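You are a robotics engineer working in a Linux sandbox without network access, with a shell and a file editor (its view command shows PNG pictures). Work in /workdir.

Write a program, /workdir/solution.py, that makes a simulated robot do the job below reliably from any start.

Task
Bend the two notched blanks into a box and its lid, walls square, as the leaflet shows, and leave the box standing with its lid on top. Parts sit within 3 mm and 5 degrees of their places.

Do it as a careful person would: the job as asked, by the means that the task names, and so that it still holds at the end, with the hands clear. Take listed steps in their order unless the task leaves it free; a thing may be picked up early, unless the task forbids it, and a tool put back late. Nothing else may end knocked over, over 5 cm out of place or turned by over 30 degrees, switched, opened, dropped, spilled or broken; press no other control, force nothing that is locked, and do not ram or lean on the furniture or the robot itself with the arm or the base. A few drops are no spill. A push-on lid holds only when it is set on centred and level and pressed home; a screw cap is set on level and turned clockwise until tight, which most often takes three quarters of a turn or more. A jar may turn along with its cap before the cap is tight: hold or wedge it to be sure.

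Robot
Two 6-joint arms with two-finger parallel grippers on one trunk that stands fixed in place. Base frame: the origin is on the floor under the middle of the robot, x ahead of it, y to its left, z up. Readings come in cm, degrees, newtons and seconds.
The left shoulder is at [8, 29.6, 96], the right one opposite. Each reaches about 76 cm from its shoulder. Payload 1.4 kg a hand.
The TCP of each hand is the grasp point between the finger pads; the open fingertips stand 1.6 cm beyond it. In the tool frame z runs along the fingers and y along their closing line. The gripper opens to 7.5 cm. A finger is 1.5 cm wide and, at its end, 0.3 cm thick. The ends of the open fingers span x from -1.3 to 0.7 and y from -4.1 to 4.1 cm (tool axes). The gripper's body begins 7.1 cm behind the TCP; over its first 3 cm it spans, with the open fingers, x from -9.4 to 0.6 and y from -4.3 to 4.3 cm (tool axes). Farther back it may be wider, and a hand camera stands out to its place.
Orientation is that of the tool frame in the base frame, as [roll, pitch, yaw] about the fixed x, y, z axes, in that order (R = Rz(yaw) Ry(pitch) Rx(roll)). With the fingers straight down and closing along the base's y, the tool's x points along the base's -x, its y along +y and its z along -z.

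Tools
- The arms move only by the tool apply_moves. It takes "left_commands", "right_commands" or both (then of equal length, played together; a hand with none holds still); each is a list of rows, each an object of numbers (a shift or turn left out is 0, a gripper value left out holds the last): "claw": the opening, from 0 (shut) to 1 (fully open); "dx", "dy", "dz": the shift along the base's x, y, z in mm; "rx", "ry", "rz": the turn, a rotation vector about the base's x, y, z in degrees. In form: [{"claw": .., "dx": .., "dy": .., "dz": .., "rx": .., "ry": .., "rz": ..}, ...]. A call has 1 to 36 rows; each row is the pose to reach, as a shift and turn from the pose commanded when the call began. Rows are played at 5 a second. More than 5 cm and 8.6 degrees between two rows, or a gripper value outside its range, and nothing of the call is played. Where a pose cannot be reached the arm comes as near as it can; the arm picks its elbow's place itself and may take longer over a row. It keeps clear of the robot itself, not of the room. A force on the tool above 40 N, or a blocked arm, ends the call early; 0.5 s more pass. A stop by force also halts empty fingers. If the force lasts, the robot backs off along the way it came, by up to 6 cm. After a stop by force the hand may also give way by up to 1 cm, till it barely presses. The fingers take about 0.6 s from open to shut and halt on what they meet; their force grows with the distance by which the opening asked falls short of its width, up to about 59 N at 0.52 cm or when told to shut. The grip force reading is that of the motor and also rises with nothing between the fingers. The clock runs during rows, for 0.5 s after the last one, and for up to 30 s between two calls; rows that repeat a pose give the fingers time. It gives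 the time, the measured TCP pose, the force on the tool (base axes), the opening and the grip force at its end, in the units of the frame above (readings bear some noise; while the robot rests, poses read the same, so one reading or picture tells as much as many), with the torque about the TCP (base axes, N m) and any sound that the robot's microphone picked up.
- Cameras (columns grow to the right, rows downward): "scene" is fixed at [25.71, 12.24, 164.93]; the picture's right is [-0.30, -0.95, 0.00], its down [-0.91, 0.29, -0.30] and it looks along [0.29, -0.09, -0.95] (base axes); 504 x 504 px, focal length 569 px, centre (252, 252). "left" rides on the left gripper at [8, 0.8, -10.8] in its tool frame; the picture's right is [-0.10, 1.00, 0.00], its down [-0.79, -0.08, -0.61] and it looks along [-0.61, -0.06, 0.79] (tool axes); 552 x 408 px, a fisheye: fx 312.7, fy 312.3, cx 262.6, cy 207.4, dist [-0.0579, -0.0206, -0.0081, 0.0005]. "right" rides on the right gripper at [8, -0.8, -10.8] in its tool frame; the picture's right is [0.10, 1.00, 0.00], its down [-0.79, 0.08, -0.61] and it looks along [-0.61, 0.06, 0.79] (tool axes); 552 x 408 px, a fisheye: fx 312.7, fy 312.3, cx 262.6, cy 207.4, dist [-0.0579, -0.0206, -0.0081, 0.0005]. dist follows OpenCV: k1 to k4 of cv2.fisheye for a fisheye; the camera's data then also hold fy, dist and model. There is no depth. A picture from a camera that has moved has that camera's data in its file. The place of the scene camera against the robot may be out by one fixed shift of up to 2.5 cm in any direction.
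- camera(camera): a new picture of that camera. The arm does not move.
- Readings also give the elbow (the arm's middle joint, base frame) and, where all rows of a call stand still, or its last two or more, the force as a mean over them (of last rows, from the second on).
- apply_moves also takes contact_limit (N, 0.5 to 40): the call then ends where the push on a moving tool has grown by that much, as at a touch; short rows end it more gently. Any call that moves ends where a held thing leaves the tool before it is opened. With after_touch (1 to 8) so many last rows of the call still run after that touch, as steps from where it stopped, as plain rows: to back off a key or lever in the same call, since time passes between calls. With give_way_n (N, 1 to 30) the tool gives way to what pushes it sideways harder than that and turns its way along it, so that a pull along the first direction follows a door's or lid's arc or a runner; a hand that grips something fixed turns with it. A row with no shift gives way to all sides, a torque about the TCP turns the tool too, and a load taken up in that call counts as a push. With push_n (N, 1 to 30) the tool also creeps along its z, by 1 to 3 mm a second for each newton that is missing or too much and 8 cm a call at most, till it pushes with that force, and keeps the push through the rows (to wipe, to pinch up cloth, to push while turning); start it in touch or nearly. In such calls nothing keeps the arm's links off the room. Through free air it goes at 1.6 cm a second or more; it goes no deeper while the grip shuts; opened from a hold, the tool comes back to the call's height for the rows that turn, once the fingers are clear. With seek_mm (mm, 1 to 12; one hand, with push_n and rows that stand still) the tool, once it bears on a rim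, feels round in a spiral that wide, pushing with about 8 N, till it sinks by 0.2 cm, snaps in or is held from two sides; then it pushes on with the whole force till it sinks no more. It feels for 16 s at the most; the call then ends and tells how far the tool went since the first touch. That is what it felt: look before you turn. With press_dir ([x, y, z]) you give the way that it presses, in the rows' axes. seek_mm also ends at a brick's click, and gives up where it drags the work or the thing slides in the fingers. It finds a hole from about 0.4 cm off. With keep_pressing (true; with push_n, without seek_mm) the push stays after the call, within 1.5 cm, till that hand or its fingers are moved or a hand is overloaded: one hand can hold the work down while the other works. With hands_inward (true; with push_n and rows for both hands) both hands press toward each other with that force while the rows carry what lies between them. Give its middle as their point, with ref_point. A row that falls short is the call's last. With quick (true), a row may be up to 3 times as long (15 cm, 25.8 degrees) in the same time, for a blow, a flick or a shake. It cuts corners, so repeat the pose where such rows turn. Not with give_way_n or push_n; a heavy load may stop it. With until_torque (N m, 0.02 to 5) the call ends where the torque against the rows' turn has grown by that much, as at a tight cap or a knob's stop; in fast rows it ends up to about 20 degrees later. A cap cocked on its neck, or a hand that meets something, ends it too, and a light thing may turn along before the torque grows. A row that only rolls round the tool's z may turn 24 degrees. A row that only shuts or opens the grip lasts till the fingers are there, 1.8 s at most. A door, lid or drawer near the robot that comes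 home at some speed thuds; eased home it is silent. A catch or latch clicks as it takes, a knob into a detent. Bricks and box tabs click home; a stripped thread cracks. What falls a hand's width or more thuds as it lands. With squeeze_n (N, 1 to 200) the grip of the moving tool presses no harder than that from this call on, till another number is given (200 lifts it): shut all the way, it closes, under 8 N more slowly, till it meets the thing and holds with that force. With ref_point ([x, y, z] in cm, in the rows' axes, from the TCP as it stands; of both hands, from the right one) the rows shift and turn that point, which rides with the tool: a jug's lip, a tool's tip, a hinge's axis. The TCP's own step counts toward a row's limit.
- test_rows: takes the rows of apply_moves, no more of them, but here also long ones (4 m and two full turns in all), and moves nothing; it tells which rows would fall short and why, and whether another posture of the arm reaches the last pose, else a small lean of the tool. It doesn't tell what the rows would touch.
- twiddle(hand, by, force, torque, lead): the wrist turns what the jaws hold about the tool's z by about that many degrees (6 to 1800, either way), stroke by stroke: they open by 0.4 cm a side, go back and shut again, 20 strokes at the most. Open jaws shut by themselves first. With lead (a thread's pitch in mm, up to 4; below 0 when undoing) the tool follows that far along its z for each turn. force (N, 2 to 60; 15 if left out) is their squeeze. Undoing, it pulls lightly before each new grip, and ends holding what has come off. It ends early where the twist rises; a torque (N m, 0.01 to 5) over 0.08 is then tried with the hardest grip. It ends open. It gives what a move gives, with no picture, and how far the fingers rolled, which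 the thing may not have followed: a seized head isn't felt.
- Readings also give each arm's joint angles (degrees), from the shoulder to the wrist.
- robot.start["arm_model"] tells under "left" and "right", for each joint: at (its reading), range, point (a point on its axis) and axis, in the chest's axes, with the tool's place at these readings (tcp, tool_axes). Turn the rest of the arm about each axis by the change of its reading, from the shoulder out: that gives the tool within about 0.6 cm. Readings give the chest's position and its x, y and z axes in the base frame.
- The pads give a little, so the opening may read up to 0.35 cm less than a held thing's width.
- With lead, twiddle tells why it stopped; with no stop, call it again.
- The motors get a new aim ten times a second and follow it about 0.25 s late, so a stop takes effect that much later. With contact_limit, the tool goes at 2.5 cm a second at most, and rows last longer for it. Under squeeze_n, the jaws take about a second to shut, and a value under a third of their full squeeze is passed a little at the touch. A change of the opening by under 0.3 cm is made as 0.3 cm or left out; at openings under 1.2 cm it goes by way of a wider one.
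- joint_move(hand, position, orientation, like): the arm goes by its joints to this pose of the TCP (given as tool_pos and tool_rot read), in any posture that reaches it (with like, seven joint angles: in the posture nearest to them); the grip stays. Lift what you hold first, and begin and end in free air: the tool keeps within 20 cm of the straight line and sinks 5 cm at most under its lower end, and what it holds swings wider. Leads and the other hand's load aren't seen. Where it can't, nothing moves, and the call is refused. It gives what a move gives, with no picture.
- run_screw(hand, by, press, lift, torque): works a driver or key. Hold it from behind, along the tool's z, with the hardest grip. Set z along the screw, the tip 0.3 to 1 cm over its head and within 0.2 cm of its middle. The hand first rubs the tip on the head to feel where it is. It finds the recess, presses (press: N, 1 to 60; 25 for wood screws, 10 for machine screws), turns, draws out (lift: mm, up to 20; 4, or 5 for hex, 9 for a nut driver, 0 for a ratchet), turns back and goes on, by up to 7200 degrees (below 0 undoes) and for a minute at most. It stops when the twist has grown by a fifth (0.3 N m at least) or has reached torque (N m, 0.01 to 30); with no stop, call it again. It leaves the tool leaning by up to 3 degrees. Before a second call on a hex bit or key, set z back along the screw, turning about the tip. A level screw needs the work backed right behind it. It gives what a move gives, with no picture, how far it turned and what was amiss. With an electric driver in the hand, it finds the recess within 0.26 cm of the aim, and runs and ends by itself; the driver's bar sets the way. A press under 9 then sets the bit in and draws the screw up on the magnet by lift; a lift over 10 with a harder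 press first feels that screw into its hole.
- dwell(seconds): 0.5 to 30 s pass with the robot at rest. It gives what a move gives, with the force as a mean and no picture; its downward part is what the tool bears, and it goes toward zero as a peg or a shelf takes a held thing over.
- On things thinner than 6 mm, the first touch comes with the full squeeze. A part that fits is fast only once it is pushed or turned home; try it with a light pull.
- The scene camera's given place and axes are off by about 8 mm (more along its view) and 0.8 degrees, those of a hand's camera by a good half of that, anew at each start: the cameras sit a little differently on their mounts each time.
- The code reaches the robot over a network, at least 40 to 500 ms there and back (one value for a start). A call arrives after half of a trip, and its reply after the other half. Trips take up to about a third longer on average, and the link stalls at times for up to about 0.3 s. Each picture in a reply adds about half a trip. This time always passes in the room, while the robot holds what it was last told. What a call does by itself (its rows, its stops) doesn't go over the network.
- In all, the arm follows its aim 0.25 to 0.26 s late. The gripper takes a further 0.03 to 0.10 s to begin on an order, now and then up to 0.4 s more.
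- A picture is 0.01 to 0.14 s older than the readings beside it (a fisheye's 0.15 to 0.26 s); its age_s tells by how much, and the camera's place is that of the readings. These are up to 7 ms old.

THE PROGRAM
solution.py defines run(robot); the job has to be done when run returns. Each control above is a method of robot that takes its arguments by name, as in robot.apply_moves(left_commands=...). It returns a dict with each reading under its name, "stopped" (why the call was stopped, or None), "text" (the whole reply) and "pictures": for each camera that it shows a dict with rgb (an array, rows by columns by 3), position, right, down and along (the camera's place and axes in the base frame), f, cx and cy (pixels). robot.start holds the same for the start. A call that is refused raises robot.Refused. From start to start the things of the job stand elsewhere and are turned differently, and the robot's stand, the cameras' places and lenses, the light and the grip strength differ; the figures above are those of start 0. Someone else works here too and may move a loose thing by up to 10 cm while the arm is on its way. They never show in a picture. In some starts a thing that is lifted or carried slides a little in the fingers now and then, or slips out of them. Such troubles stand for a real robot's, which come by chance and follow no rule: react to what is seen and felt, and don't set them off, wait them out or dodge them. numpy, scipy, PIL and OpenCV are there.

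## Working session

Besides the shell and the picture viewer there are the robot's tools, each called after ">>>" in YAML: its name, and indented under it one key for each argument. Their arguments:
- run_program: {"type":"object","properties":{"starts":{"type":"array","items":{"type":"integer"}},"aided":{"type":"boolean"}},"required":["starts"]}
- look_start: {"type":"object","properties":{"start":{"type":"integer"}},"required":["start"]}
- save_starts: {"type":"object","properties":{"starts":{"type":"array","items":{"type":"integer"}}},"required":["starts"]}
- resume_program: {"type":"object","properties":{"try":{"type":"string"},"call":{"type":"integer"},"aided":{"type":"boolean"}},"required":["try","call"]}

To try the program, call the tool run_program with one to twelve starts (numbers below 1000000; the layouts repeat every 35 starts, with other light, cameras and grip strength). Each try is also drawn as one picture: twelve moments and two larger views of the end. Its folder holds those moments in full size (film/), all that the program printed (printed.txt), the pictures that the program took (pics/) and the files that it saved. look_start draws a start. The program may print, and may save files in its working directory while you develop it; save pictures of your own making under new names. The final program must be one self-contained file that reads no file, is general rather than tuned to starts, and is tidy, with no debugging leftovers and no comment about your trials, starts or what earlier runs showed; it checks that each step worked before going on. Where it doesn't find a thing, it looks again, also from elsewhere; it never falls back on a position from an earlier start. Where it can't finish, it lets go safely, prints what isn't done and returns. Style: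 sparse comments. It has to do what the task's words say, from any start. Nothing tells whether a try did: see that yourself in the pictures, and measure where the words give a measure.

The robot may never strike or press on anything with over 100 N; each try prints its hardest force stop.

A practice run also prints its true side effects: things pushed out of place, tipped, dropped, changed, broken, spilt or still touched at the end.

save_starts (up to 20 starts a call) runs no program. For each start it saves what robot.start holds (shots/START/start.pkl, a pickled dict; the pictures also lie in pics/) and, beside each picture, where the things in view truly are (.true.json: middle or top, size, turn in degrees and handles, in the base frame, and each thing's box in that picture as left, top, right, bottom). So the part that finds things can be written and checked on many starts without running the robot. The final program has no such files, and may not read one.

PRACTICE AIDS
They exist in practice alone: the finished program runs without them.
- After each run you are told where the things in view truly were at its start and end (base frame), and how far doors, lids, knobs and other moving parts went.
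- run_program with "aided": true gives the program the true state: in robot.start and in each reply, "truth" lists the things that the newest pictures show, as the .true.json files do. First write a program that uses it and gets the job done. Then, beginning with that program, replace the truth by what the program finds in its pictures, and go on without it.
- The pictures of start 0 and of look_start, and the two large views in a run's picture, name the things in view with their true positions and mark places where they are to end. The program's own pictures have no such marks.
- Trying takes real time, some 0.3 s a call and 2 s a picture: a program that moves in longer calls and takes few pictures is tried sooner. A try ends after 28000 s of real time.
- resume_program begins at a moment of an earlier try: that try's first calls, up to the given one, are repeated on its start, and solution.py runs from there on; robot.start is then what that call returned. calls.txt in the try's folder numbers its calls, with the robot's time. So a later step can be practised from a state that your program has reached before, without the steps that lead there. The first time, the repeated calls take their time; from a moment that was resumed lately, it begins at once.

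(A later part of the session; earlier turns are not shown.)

View /workdir/tmp/m.png

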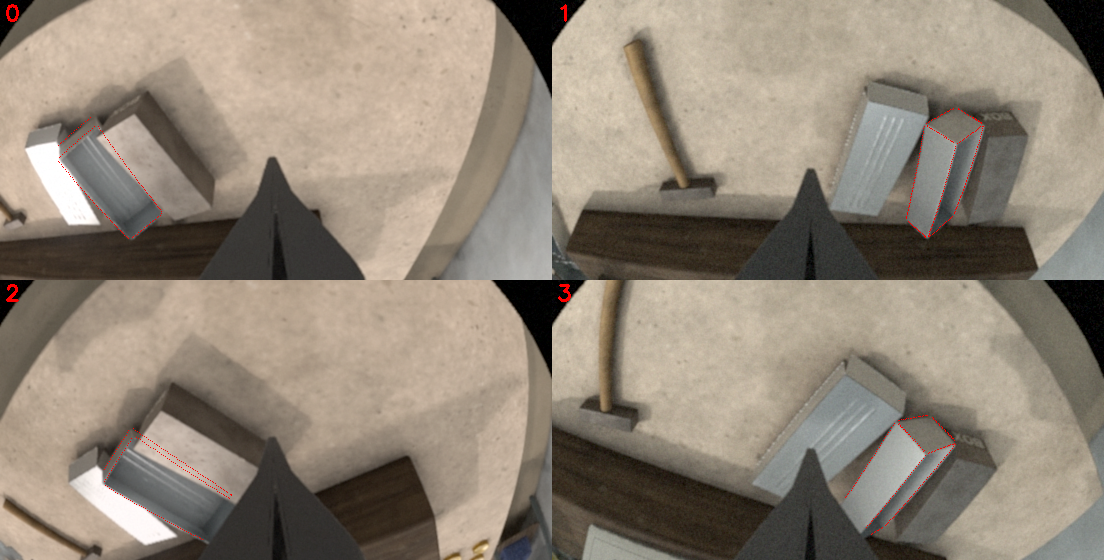

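```bash
cd /workdir && wc -l src/*.py && cat src/g_job.py
```

```text
    92 src/a_geom.py
   186 src/b_arm.py
   140 src/c_vision.py
   282 src/d_tray.py
   314 src/e_world.py
   321 src/f_plan.py
   630 src/g_job.py
  1965 total


# ---------------------------------------------------------------- the job

OUTLOOKS = ((35, 17, 93, 0), (38, 14, 90, 25), (33, 24, 95, 30), (40, 20, 95, -20), (29, 15, 92, -10), (36, 28, 91, -35))
GENTLE, FIRM = 14, 25  # newtons of grip; a firm one bends the walls in, unless it is near the floor or the block backs them
STEEP, SQUARE = 51, 86.5  # the jaws slide off walls that are less than steep
DRAG = 1.8  # newtons that slide a block, for each cm of its height


class Job:
    def __init__(self, robot):
        self.rig = Rig(robot)
        self.world = World(self.rig)
        self.left, self.right = self.rig.arms
        self.box, self.lid = self.world.trays
        self.troubles = Trouble, robot.Refused

    def rest_pose(self, arm):
        return shift(30, arm.sign * 36, 95) @ turn(y=-12) @ DOWN

    def travel(self, arm, T, gap=None):
        """Moves through free air to T, by the shortest of a few routes that keeps clear."""
        world, other = self.world, self.rig.other(arm)
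        theirs, start, width = arm_spheres(other, other.joints, other.gap), arm.pose, max(arm.gap, gap or 0)
        load = world.load(arm)
        if arm.solve(T)[1] < 0:
            raise Trouble(f"the {arm.side} hand cannot reach")

        def raised(T, height):
            back = unit(vec(*arm.points[0][:2], 0) - T[:3, 3] * vec(1, 1, 0))
            poses = [shift(*(UP * height + back * height * part)) @ T for part in (0.3, 0.7, 1.2)]
            return next((P for P in poses if arm.solve(P)[1] > 4), poses[0])

        def joints(stops):
            qs = [arm.solve(P)[0] for P in [start] + stops]
            return np.vstack([np.linspace(a, b, int(np.abs(b - a).max() / 4) + 3)[1:] for a, b in zip(qs, qs[1:])])

        rest, best = self.rest_pose(arm), None
        routes = [[T]] + [[raised(start, a), raised(T, b), T] for a, b in ((2, 2), (5, 2), (2, 5), (5, 5), (9, 9))]
        routes += [[raised(start, h), rest, raised(T, h), T] for h in (3, 7)]
        for k, stops in enumerate(routes):
            q = joints(stops)
            spheres = arm_spheres(arm, q, width, load)
            free = np.minimum(world.room(spheres, carried=load), apart(spheres, theirs))
            ends = np.minimum(free[0] + 0.3 * norm(spheres[0][:, 0] - spheres[0][0, 0]), free[-1] + 0.3 * norm(spheres[0][:, 0] - spheres[0][-1, 0]))
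            cost = 0.1 * k + 10 * np.maximum(np.minimum(ends - 0.2, 2.2) - free, 0).max() + 100 * (min(arm.solve(P)[1] for P in stops) < 1)
            if best is None or cost < best[0]:
                best = (cost, q, k, free.min())
        if best[0] > 3: note('  travel', arm.side, float(best[0]), best[2], float(best[3]))  # dev
        done = self.rig.move({arm: arm.aims(arm.chain(best[1])[0])}, gap=gap)
        if done and arm.adrift:
            arm.anchor()
        self.check_grip(arm)
        if not done:
            raise Trouble(f"the {arm.side} arm was stopped on its way")

    def park(self, *arms):
        for arm in arms:
            if arm.adrift or norm(between(arm.pose, self.rest_pose(arm))) > 6:
                self.travel(arm, self.rest_pose(arm))

    def calibrate(self):
        """Finds each hand camera's true place on its gripper from the fingers in its picture."""
        mounts = {arm: [] for arm in self.rig.arms}
        for x, y, z, lean in ((33, 28, 93, 10), (36, 24, 89, 10), (31, 20, 88, 20), (39, 30, 88, 0), (34, 33, 88, 15)):
            todo = [arm for arm in mounts if len(mounts[arm]) < 2]
            if not todo:
                break
            self.rig.move({arm: [shift(x, arm.sign * y, z) @ turn(y=-lean) @ DOWN] for arm in todo}, step=3, gap=7.5)
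            for arm in todo:
                view = self.world.picture(arm.side)
                arm.given_mount = inv(arm.reading) @ view.pose
                mount = find_mount(view, arm.given_mount, arm.gap)
                if mount is not None:
                    mounts[arm].append(between(arm.given_mount, mount))
        for arm, found in mounts.items():
            if not found:
                raise Trouble(f"the {arm.side} camera does not see its fingers")
            note('mount', *found)  # dev
            arm.mount = nudge(arm.given_mount, np.mean(found, 0))

    def survey(self):
        """Looks over the bench with the empty hands until each part that lies there has been seen twice."""
        world, taken = self.world, []
        arms = [arm for arm in self.rig.arms if world.load(arm) is None]
        seen = {tray: 0 for tray in world.trays if tray.holder is None}
        for k, (x, y, z, yaw) in enumerate(OUTLOOKS):
            for arm in arms:
                inward = 0 if len(arms) == 2 else 12
                self.travel(arm, shift(x, 4 + arm.sign * (y - inward), z) @ turn(z=-arm.sign * yaw) @ turn(y=-12) @ DOWN, 0)
            views = {arm: world.view(arm) for arm in arms}
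            for tray in seen:
                if tray.seat is not None and not k:
                    world.loosen(tray, yaw=2, xy=0.5)
                if k == 3 and not seen[tray] and tray.vacated is None and tray.folded:
                    tray.vacated, tray.side_known = tray.pose, False
                for arm in arms[::1 if tray is self.box else -1]:
                    if tray is self.box and world.covered:
                        world.observe(arm, views[arm], tray, 0.75)
                        seen[tray] = 2 * (seen[self.lid] > 0)
                    elif tray.seat is not None and world.observe(arm, views[arm], tray, 0.7):
                        seen[tray] += 1
                    elif seen[tray] < 2 and (k or tray.seat is None) and world.find(arm, views[arm], tray):
                        seen[tray] = 1
            for arm in arms:
                views[arm].pose = arm.pose @ arm.mount
            taken += views.values()
            if k and min(seen.values(), default=2) >= 2 and (world.baulk is not None or world.find_baulk(taken)):
                return world.find_room(taken)
        raise Trouble("not found: " + (" and ".join(tray.name for tray in seen if seen[tray] < 2) or "the timber behind the blanks"))

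    def hover(self, tray, poses_of, gap=0.0, away=UP):
        """Brings the hands to just short of the poses that `poses_of` gives for the tray, and looks."""
        world, missed = self.world, 0
        for _ in range(5):
            goals = {arm: frame(away * min(1.2 + 2 * world.doubt(arm, tray), 5)) @ T for arm, T in poses_of().items()}
            for arm, T in goals.items():
                self.travel(arm, T, gap)
            ahead = {arm: between(arm.pose, T)[3:] for arm, T in poses_of().items()}
            world.loosen(tray, yaw=0.3, xy=0.05)
            if not any([world.look(arm, tray) for arm in goals]):
                missed += 1
                world.loosen(tray, yaw=3, xy=0.6)
                if missed == 2:
                    break
            elif all(norm(between(arm.pose, T)[3:] - ahead[arm]) < 0.4 for arm, T in poses_of().items()):
                return
        raise Trouble(f"lost sight of the {tray.name}")

    def press(self, pushes, angles, forces, rows=3):
        """Aims each fingertip at its flap's angle, with a force that leans a little toward the hinge."""
        return self.rig.move({arm: [arm.aims(push.pose(angles[arm], push.bias), -forces[arm] * push.normal(angles[arm] + 5), push.tip)]
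                              for arm, push in pushes.items()}, rows=rows)

    def follow(self, tray, pushes):
        """Looks while the hands press, and tells how each one touches its flap."""
        world = self.world
        world.loosen(tray, yaw=0.5, xy=0.1)
        for arm, push in pushes.items():
            world.swing(tray, push.flap, push.progress(arm.pose).angle, 8)
            world.unsettle(arm)
        for arm in pushes:
            world.look(arm, tray)
        touches = {arm: push.progress(arm.pose) for arm, push in pushes.items()}
        for arm, t in touches.items(): note('   ', arm.side[0], 'at', float(t.angle), 'r', float(t.lever), 'hold', float(t.hold), t.stray[:2].round(1), 'F', (pushes[arm].axes(t.angle) @ (arm.force @ tray.pose[:3, :3])).round(), '|', told(tray) if arm is self.right else tray.angles.round())  # dev
        return touches

    def stroke(self, tray, pushes):
        """Bends two flaps on in steps, as long as both fingertips stay in place. Tells whether they got there."""
        angle = {arm: tray.angles[push.flap] for arm, push in pushes.items()}
        force = {arm: min(0.7 * push.needed(angle[arm]), 20) for arm, push in pushes.items()}
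        goal, slipped, done, history = dict(angle), [], False, []
        for arm, push in pushes.items():
            push.bias, push.reached = push.bias / 2, angle[arm]
            arm.slide(push.pose(angle[arm], 0.4 * UP))
            arm.settle(push.pose(angle[arm], 0.4 * UP))
        self.rig.move({arm: [arm.aims(push.pose(angle[arm], -0.25 * UP))] for arm, push in pushes.items()}, rows=3)
        for step in range(20):
            if not self.press(pushes, goal, force, rows=3 if step else 5):
                break
            touches, strayed, stride = self.follow(tray, pushes), False, 14
            for arm, push in pushes.items():
                touch, normal, most = touches[arm], push.normal(touches[arm].angle), tray.bearable[push.flap]
                felt, needed = arm.force @ normal, push.force_at(touch.lever)
                slipped += [arm] * int(touch.hold < 0)
                strayed |= touch.hold < 0.2 or needed > min(1.6 * push.needed(touch.angle), 1.1 * most) or felt > 35
                back = 0.6 * np.clip(touch.stray - np.clip(touch.stray, -0.08, 0.08), -0.6, 0.6)
                push.bias = np.clip(push.bias - back, (np.clip((touch.angle - 80) / 35, -1, 0), -1, -1), 1)
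                more = np.clip(0.5 * np.radians(goal[arm] - touch.angle) * touch.lever * (normal @ arm.stiffness(arm.joints) @ normal), -3, 3)
                if not step or touch.angle < min(angle[arm] + 3, goal[arm] - 5):
                    more, stride = max(more, 2, 0.2 * force[arm] * (not step)), 9
                force[arm] += min(more, 1.5 * needed + 3 - felt, most - felt)
                angle[arm] = touch.angle
                if felt > 0.7 * needed:
                    push.reached = max(push.reached, touch.angle)
            behind = [angle[arm] for arm, push in pushes.items() if angle[arm] < min(PUSHED_TO[push.flap] - 5, 74)]
            done = not behind and not slipped
            history.append(sum(angle.values()))
            stalled = step > 6 and history[-1] < history[-5] + 5
            if done or strayed or stalled:
                tray.bearable = np.minimum(tray.bearable + 1.2 * (stalled and not done), 33)
                break
            goal = {arm: max(min(min(behind) + stride, PUSHED_TO[push.flap] + 2), angle[arm]) for arm, push in pushes.items()}
        home = done and all(push.flap in ENDS for push in pushes.values())
        if home:
            self.press_home(pushes, force, touches)
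            touches = self.follow(tray, pushes)
            angle = {arm: touch.angle for arm, touch in touches.items()}
            done = home = all(touch.angle > 76 and touch.hold > 0 for touch in touches.values())
        self.let_up(pushes, angle, slipped)
        for arm, push in pushes.items():
            self.world.swing(tray, push.flap, *((88.5, 3) if home else (angle[arm], 7 if done else 18)))
            self.world.unsettle(arm, fresh=True)
        self.world.loosen(tray, yaw=2, xy=0.4)
        return done

    def let_up(self, pushes, angles, slipped):
        """Takes the fingers off the flaps by way of the rims, as a tip that has dug in would lift the blank.
        One that has slipped off backs out along itself."""
        paths = {}
        for arm, push in pushes.items():
            way, _, off = push.axes(min(angles[arm], 90)) @ push.tray.pose[:3, :3].T
            past = way * np.clip(push.progress(arm.pose).hold + 0.5, 0.5, 1.3)
            steps = [0 * UP, past + 0.4 * off, past + 0.4 * off, past + 1.8 * off, 2 * off + 0.7 * push.tray.wall * UP]
            paths[arm] = arm.aims(frame(-vec(0, 1.8, 1.8, 1.8, 4)[:, None] * arm.pose[:3, 2] if arm in slipped else steps) @ arm.pose)
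        self.rig.move(paths, rows=3)

    def press_home(self, pushes, force, touches):
        """Presses both end walls against the block, with more than the force that bends them."""
        wanted = {arm: min(1.2 * push.force_at(touches[arm].lever) + 4, 7.3 * push.tray.wall, 21) for arm, push in pushes.items()}
        self.press(pushes, dict.fromkeys(pushes, 90), {arm: min(force[arm], wanted[arm] - 4) for arm in pushes}, rows=4)
        for _ in range(9):
            short = {arm: wanted[arm] - arm.force @ push.normal(90) for arm, push in pushes.items()}
            note('    home', [round(float(v)) for v in wanted.values()], [round(float(v), 1) for v in short.values()], told(pushes[self.left].tray))  # dev
            extra = {arm: arm.yielding(arm.joints, -np.clip(short[arm], 0, 2.5) * push.normal(90), push.tip) for arm, push in pushes.items()}
            if max(short.values()) < 0.7 or not self.rig.move({arm: [arm.chain(arm.solve(arm.aim)[0] + extra[arm])[0]] for arm in pushes}, rows=2):
                break

    def fold(self, tray, flaps):
        for _ in range(5):
            pushes = plan_fold(self.world, tray, flaps)
            self.park(*pushes)
            self.hover(tray, lambda: {arm: push.pose(tray.angles[push.flap]) for arm, push in pushes.items()})
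            done = self.stroke(tray, pushes)
            note('  bent', done, told(tray), tray.angles.round(), *[p.bias[:2] for p in pushes.values()])  # dev
            if done:
                return
            self.park(*pushes)
            self.survey()
        raise Trouble(f"the walls of the {tray.name} did not bend")

    def straddle(self, arm, tray, grip):
        """Brings the open jaws over the tray."""
        axis = 1 + np.abs(grip[1:3, 2]).argmax()
        away = -np.sign(grip[axis, 2]) * tray.pose[:3, axis]
        self.hover(tray, lambda: {arm: frame(away * tray.grip_depth) @ tray.pose @ grip}, 7.5, away)
        before = frame(away * (tray.grip_depth + 0.5)) @ tray.pose @ grip
        arm.slide(before)
        arm.settle(before)
        if not arm.slide(tray.pose @ grip, 0.6) or between(arm.pose, tray.pose @ grip)[3:] @ away < -0.8:
            arm.slide(before)
            raise Trouble(f"the fingers met the {tray.name}")
        arm.settle(tray.pose @ grip, 0.12, 1)

    def withdraw(self, arm, tray):
        """Opens the jaws and backs out past the tray's walls."""
        arm.jaws(7.5)
        way = tray.pose[:3, 2]
        arm.slide(frame(-np.sign(way @ arm.pose[:3, 2]) * way * (tray.wall + 1.5)) @ arm.pose)

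    def squeeze(self, tray):
        """Presses the long walls square between the jaws. Both fingers have to meet their walls at once,
< truncated lines 263-308 >
... grip, moves = plan_slewing(self.world, tray)
        self.park(self.rig.other(arm))
        self.clasp(arm, tray, grip, FIRM)
        held = inv(tray.pose) @ arm.pose
        for move in moves:
            if not np.allclose(move, np.eye(4)):
                goal, drag = tray.pose @ move, DRAG * tray.block_height * np.sign(move[1, 3]) * tray.pose[:3, 1]
                self.rig.move({arm: arm.aims(line(arm.pose, goal @ held, 0.6), drag)})
                reached = inv(goal) @ arm.pose @ inv(held)
                tray.pose = goal @ shift(y=reached[1, 3]) @ turn(z=heading(reached))
                arm.slide(tray.pose @ held)
                arm.settle(tray.pose @ held, 0.1, 2)
                note('  slewed', between(np.eye(4), reached), arm.force, arm.gap, tray.pose[:2, 3], told(tray))  # dev
        self.withdraw(arm, tray)
        self.world.loosen(tray, yaw=4, xy=0.5, z=0.1)
        if not self.world.look(arm, tray):
            self.survey()
        note('  slewn', tray.pose[:3, 3], heading(tray.pose), told(tray))  # dev

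    # ---- carrying

    def check_grip(self, arm):
        """Notices a tray that has slipped out, or has turned in the fingers; that one is laid down."""
        tray = self.world.load(arm)
        if tray is None or arm.gap > 2 * tray.reach[LEFT] - 0.8:
            return
        self.world.hand_over(tray, None)
        tray.side_known = False
        arm.jaws(0, GENTLE)
        if arm.gap > 1:
            self.lay_down(arm, tray)
        arm.jaws(7.5)
        raise Trouble(f"the {tray.name} slipped in the {arm.side} hand")

    def lay_down(self, arm, tray):
        """Lowers whatever is in the hand until the bench bears it, at the nearest free spot."""
        world = self.world
        tray.pose = shift(z=50) @ tray.pose
        spots, cost = free_spots(world, tray, False)
        hands = shift(z=8) @ spots @ turn(y=-10) @ DOWN
        costs = cost + rate_poses(world, arm, hands, None) + norm((hands - arm.pose)[:, :2, 3]) / 10
        self.travel(arm, hands[costs.argmin()])
        self.lower(arm, 7 + tray.wall)
        tray.pose = spots[costs.argmin()]
        arm.jaws(7.5)
        arm.slide(shift(z=7) @ arm.pose)

    def see_grip(self, arm):
        """Measures how the tray sits in the fingers, where it may have slid or swung; tells whether it was seen."""
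        world = self.world
        tray, view = world.load(arm), world.view(arm)
        world.loosen(tray, 2, 2, 0.25, 0.25)
        fit = world.match(arm, view, tray)[0]
        swung = arm.pose @ turn(y=np.arange(-60, 61, 12)) @ tray.seat if fit.share < 0.75 else []
        return world.choose(arm, view, tray, swung, (5, 5, 0.8, 0.8), 0.7, 1.3 * fit.merit + 5) or world.observe(arm, view, tray)

    def clasp(self, arm, tray, grip, force):
        self.straddle(arm, tray, grip)
        arm.jaws(0, force)
        note('  grasp', round(arm.gap * 100), self.rig.state[arm.side + '_finger_force'], arm.force, told(tray))  # dev
        excess = arm.gap - 2 * tray.reach[LEFT]
        if not -0.08 < excess < 0.7:
            self.withdraw(arm, tray)
            if -0.3 < excess < 0 and tray.folded and tray.vacated is None:  # the bare block
                tray.vacated, tray.seat, tray.side_known = tray.pose, None, False
            raise Trouble(f"the {arm.side} hand missed the {tray.name}")

    def grasp(self, arm, tray, grip):
        self.clasp(arm, tray, grip, GENTLE if grip[2, 2] > 0 else FIRM)
        self.world.hand_over(tray, arm)

    def pick(self, tray, arm, grip):
        """Lifts the tray clear. Its walls drag on the block, and it would jam if the wrist gave way to that."""
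        self.park(self.rig.other(arm))
        self.grasp(arm, tray, grip)
        start, top, pull = arm.pose, apply(tray.pose, tray.hull())[:, 2].max(), 3
        for rise in np.arange(0.3, tray.wall + 2.2, 0.6):
            if not self.rig.move({arm: [arm.aims(shift(z=rise) @ start, pull * UP, tray.seat[:3, 3])]}, rows=2):
                break
            pull = np.clip(-arm.force[2], 1.5, 9)
            note('    lift', float(rise), between(start, arm.pose), arm.force @ tray.pose[:3, :3], told(tray)[20:])  # dev
        for _ in range(4):
            self.check_grip(arm)
            self.see_grip(arm)
            clear = apply(tray.pose, tray.hull())[:, 2].min() - top
            note('  picked', float(clear), slant(tray.pose), arm.force, told(tray))  # dev
            if clear > 0.6:
                return
            arm.slide(frame(-1.2 * np.sign(tray.pose[2, 0]) * tray.pose[:3, 0] * (1, 1, 0)) @ arm.pose)  # unhooks the low end
            arm.slide(shift(z=1.5 - clear) @ arm.pose, 0.4)
        self.lower(arm, 8)
        self.release(arm, tray)
        raise Trouble(f"the {tray.name} does not come free")

    def lower(self, arm, depth, force=5):
        """Goes down until something bears the hand; tells whether it did within that depth."""
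        for _ in range(int(depth / 0.25) + 1):
            if not self.rig.move({arm: [shift(z=-0.25) @ arm.aim]}) or arm.force[2] > force:
                self.check_grip(arm)
                return True
        return False

    def release(self, arm, tray):
        self.world.hand_over(tray, None)
        self.withdraw(arm, tray)

    def set_down(self, tray, spot):
        arm, world = tray.holder, self.world
        self.park(self.rig.other(arm))
        self.travel(arm, shift(z=2.5) @ spot @ inv(tray.seat))
        self.see_grip(arm)
        arm.slide(shift(z=1) @ spot @ inv(tray.seat))
        arm.settle(shift(z=1) @ spot @ inv(tray.seat), 0.15)
        self.check_grip(arm)
        if not self.lower(arm, 3.5):
            raise Trouble(f"nothing bears the {tray.name}")
        note('  landed', arm.force, between(spot, tray.pose), told(tray))  # dev
        world.hand_over(tray, None)
        world.place(tray, frame([*tray.pose[:2, 3], spot[2, 3]], spot[:3, :3]), 0.3, 3, 0.6, 0.4)
        self.withdraw(arm, tray)
        if not world.look(arm, tray):
            raise Trouble(f"the {tray.name} is not where it was set down")
        note('  set down', tray.pose[:3, 3], heading(tray.pose), told(tray))  # dev

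    def move_aside(self, tray):
        """Stands the tray on a free part of the bench, the same side up."""
        if tray.holder is None:
            self.pick(tray, *plan_carrying(self.world, tray)[:2])
        self.set_down(tray, plan_carrying(self.world, tray)[2])

    def turn_over(self, tray):
        """One hand passes the tray to the other, which sets it down the other way up."""
        if tray.holder is None:
            self.pick(tray, *plan_turn(self.world, tray)[:2])
        giver, give, meet, take, spot = plan_turn(self.world, tray)
        taker = self.rig.other(giver)
        note('turn', giver.side, meet[:3, 3], spot[:3, 3], heading(spot))  # dev
        self.park(taker)
        self.travel(giver, meet @ give)
        self.see_grip(giver)
        self.grasp(taker, tray, take)
        self.withdraw(giver, tray)
        self.park(giver)
        self.check_grip(taker)
        self.see_grip(taker)
        self.set_down(tray, spot)

    def feel_side(self, tray):
        """Finds out which side of a fallen tray is up, by whether the shut fingers sink into it."""
        arm, grip = plan_visit(self.world, tray, *grips_on(tray, tray.rim_up, -0.6, (0,), 16))
        self.park(self.rig.other(arm))
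        self.hover(tray, lambda: {arm: tray.pose @ grip})
        arm.slide(tray.pose @ grip)
        if self.lower(arm, 1.9) == tray.rim_up:
            tray.pose = tray.pose @ tray.face(True)
        tray.side_known = True
        arm.slide(shift(z=4) @ arm.pose)
        note('  felt', tray.name, tray.rim_up, told(tray))  # dev

    def tip_over(self, tray):
        """Pinches a tray that lies on a long wall, and leans it over until it falls flat."""
        arm, grip, leant = plan_tipping(self.world, tray)
        self.park(self.rig.other(arm))
        self.straddle(arm, tray, grip)
        arm.jaws(0, GENTLE / 2)
        arm.slide(shift(z=2) @ arm.pose)
        arm.slide(leant @ grip)
        arm.jaws(tray.wall + 1.5)
        arm.slide(arm.pose @ shift(z=-tray.grip_depth - 2))
        tray.pose, tray.side_known = leant, False
        self.retreat()
        self.survey()

    def orient(self, tray, rim_up):
        """Gets a tray to lie, or to hang in a hand, with the wanted side up."""
        if tray.holder is None and tray.on_side:
            self.tip_over(tray)
            if tray.on_side:
                raise Trouble(f"the {tray.name} lies on its side")
        if not tray.side_known:
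            self.feel_side(tray)
        if tray.rim_up != rim_up:
            self.turn_over(tray)

    def cover(self):
        """Hooks one corner of the tilted lid over the box, and draws the box along while levelling the lid."""
        world, box, lid = self.world, self.box, self.lid
        if lid.holder is None:
            self.pick(lid, *plan_covering(world)[:2])
        arm, _, way, steps = plan_covering(world)
        self.park(self.rig.other(arm))

        def hand(step):
            return lid_seat(box.pose @ way, box) @ step @ inv(lid.seat)

        seen = []
        for step in steps[:len(APPROACH)]:
            self.travel(arm, hand(step))
            self.see_grip(arm)
            world.loosen(box, yaw=0.5, xy=0.1)
            seen.append(world.look(arm, box))
            note('  over', seen, world.doubt(arm, box), told(lid)[20:42], told(box)[20:42])  # dev
            if not any(seen) and len(seen) == 2:
                raise Trouble("lost sight of the box")
        for step in steps[len(APPROACH):]:
            arm.slide(hand(step), 0.4)
            arm.settle(hand(step), 0.1, 2)
            self.check_grip(arm)
            note('  entry', between(hand(step), arm.pose), arm.force.round(), told(lid)[20:42], told(box)[20:42])  # dev
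        home = hand(np.eye(4))[2, 3]
        for x, y, yaw in ((0, 0, 0), (0.3, 0.3, 2), (-0.3, 0.3, -2), (-0.3, -0.3, 2), (0.3, -0.3, -2)):
            self.rig.move({arm: [nudge(arm.aim, vec(0, 0, yaw, x, y, 0.3))]})
            self.lower(arm, 3)
            note('  home', float(arm.pose[2, 3] - home), told(lid), told(box))  # dev
            if arm.pose[2, 3] < home + 0.75:
                break
        else:
            arm.slide(shift(z=4) @ arm.pose, 0.4)
            raise Trouble("the lid does not go on")
        self.release(arm, lid)
        world.place(box, frame([*lid.pose[:2, 3], box.pose[2, 3]], box.pose[:3, :3]), 0.3, 3, 0.4, 0.3)
        world.place(lid, lid_seat(box.pose, box), 4, 3, 0.4, 0.7)

    # ---- the whole

    @property
    def box_stands(self):
        box = self.box
        upright = box.holder is None and box.side_known and box.rim_up and slant(box.pose) < 5
        return upright and box.pose[2, 3] < self.world.bench + 1.5

    @property
    def lid_is_on(self):
        rise = self.lid.pose[2, 3] - self.box.pose[2, 3] - self.box.wall
        note('  lid on?', float(rise), slant(self.lid.pose), told(self.lid))  # dev
        return self.box_stands and self.world.covered and slant(self.lid.pose) < 4 and abs(rise) < 0.9

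    def form(self, tray):
        """Bends the long walls, then the end walls, for which the block is turned so that both hands get behind them."""
        for _ in range(9):
            if tray.angles[LONG].min() < STEEP:
                self.fold(tray, LONG)
            elif tray.angles[LONG].min() < SQUARE:
                self.squeeze(tray)
            elif tray.angles[ENDS].min() < SQUARE:
                if not tray.crosswise:
                    tray.home = tray.pose
                    self.slew(tray)
                self.fold(tray, ENDS)
                self.park(*self.rig.arms)
                self.survey()
            else:
                note('formed', tray.name, tray.angles.round(1), told(tray))  # dev
                tray.formed = True
                return
        raise Trouble(f"the walls of the {tray.name} are not square")

    def assemble(self):
        world, box, lid = self.world, self.box, self.lid

        def awkward():
            return not self.box_stands or rate_covering(world, box.pose @ BOTH_WAYS)[0].min() > 24

        if (lid.holder is not None or world.covered) and awkward():
            self.move_aside(lid)
            self.survey()
        self.orient(box, True)
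        if not self.box_stands:
            self.move_aside(box)
        self.orient(lid, False)
        if not world.covered and lid.holder is None and awkward():
            self.move_aside(box)
        self.cover()
        self.survey()
        if not self.lid_is_on:
            raise Trouble("the lid is not down on the box")

    def work(self):
        if any(arm.mount is None for arm in self.rig.arms):
            self.calibrate()
        self.survey()
        for tray in self.world.trays:
            note(tray.name, tray.pose[:3, 3], heading(tray.pose), tray.angles.round())  # dev
            if not tray.formed:
                self.form(tray)
            if tray.vacated is None and tray.home is not None and tray.crosswise:
                self.slew(tray)
        if not self.lid_is_on:
            self.assemble()
        self.park(*self.rig.arms)

    def retreat(self):
        for arm in self.rig.arms:
            with suppress(Trouble):
                self.check_grip(arm)
            if arm.pose[2, 3] < self.world.bench + 12:
                arm.slide(shift(z=3) @ arm.pose)
        for arm in sorted(self.rig.arms, key=lambda arm: self.world.load(arm) is not None):
            self.park(arm)

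    def give_up(self):
        """Puts down what the hands hold: on a free spot, or else on its block."""
        for tray in self.world.trays:
            arm = tray.holder
            with suppress(*self.troubles):
                if arm is not None:
                    self.set_down(tray, plan_carrying(self.world, tray)[2])
            with suppress(*self.troubles):
                if tray.holder is not None:
                    self.travel(arm, frame(tray.block[:3, 3] + 8 * UP) @ turn(y=-12) @ DOWN)
                    self.lower(arm, 13)
                    self.release(arm, tray)
        with suppress(*self.troubles):
            self.retreat()

    def run(self):
        for attempt in range(10):
            try:
                if attempt:
                    self.retreat()
                self.work()
                return print("Done: the box stands with its lid on.")
            except self.troubles as trouble:
                print(f"Looking again: {trouble}.")
                note('TROUBLE', trouble, told(self.box), '|', told(self.lid))  # dev
        self.give_up()
        unbent = [f"the walls of the {tray.name} are not all bent square" for tray in self.world.trays if tray.angles.min() < 85]
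        print("Not done:", "; ".join(unbent + ["the lid is not seen to be on the standing box"]))


def run(robot):
    Job(robot).run()
```

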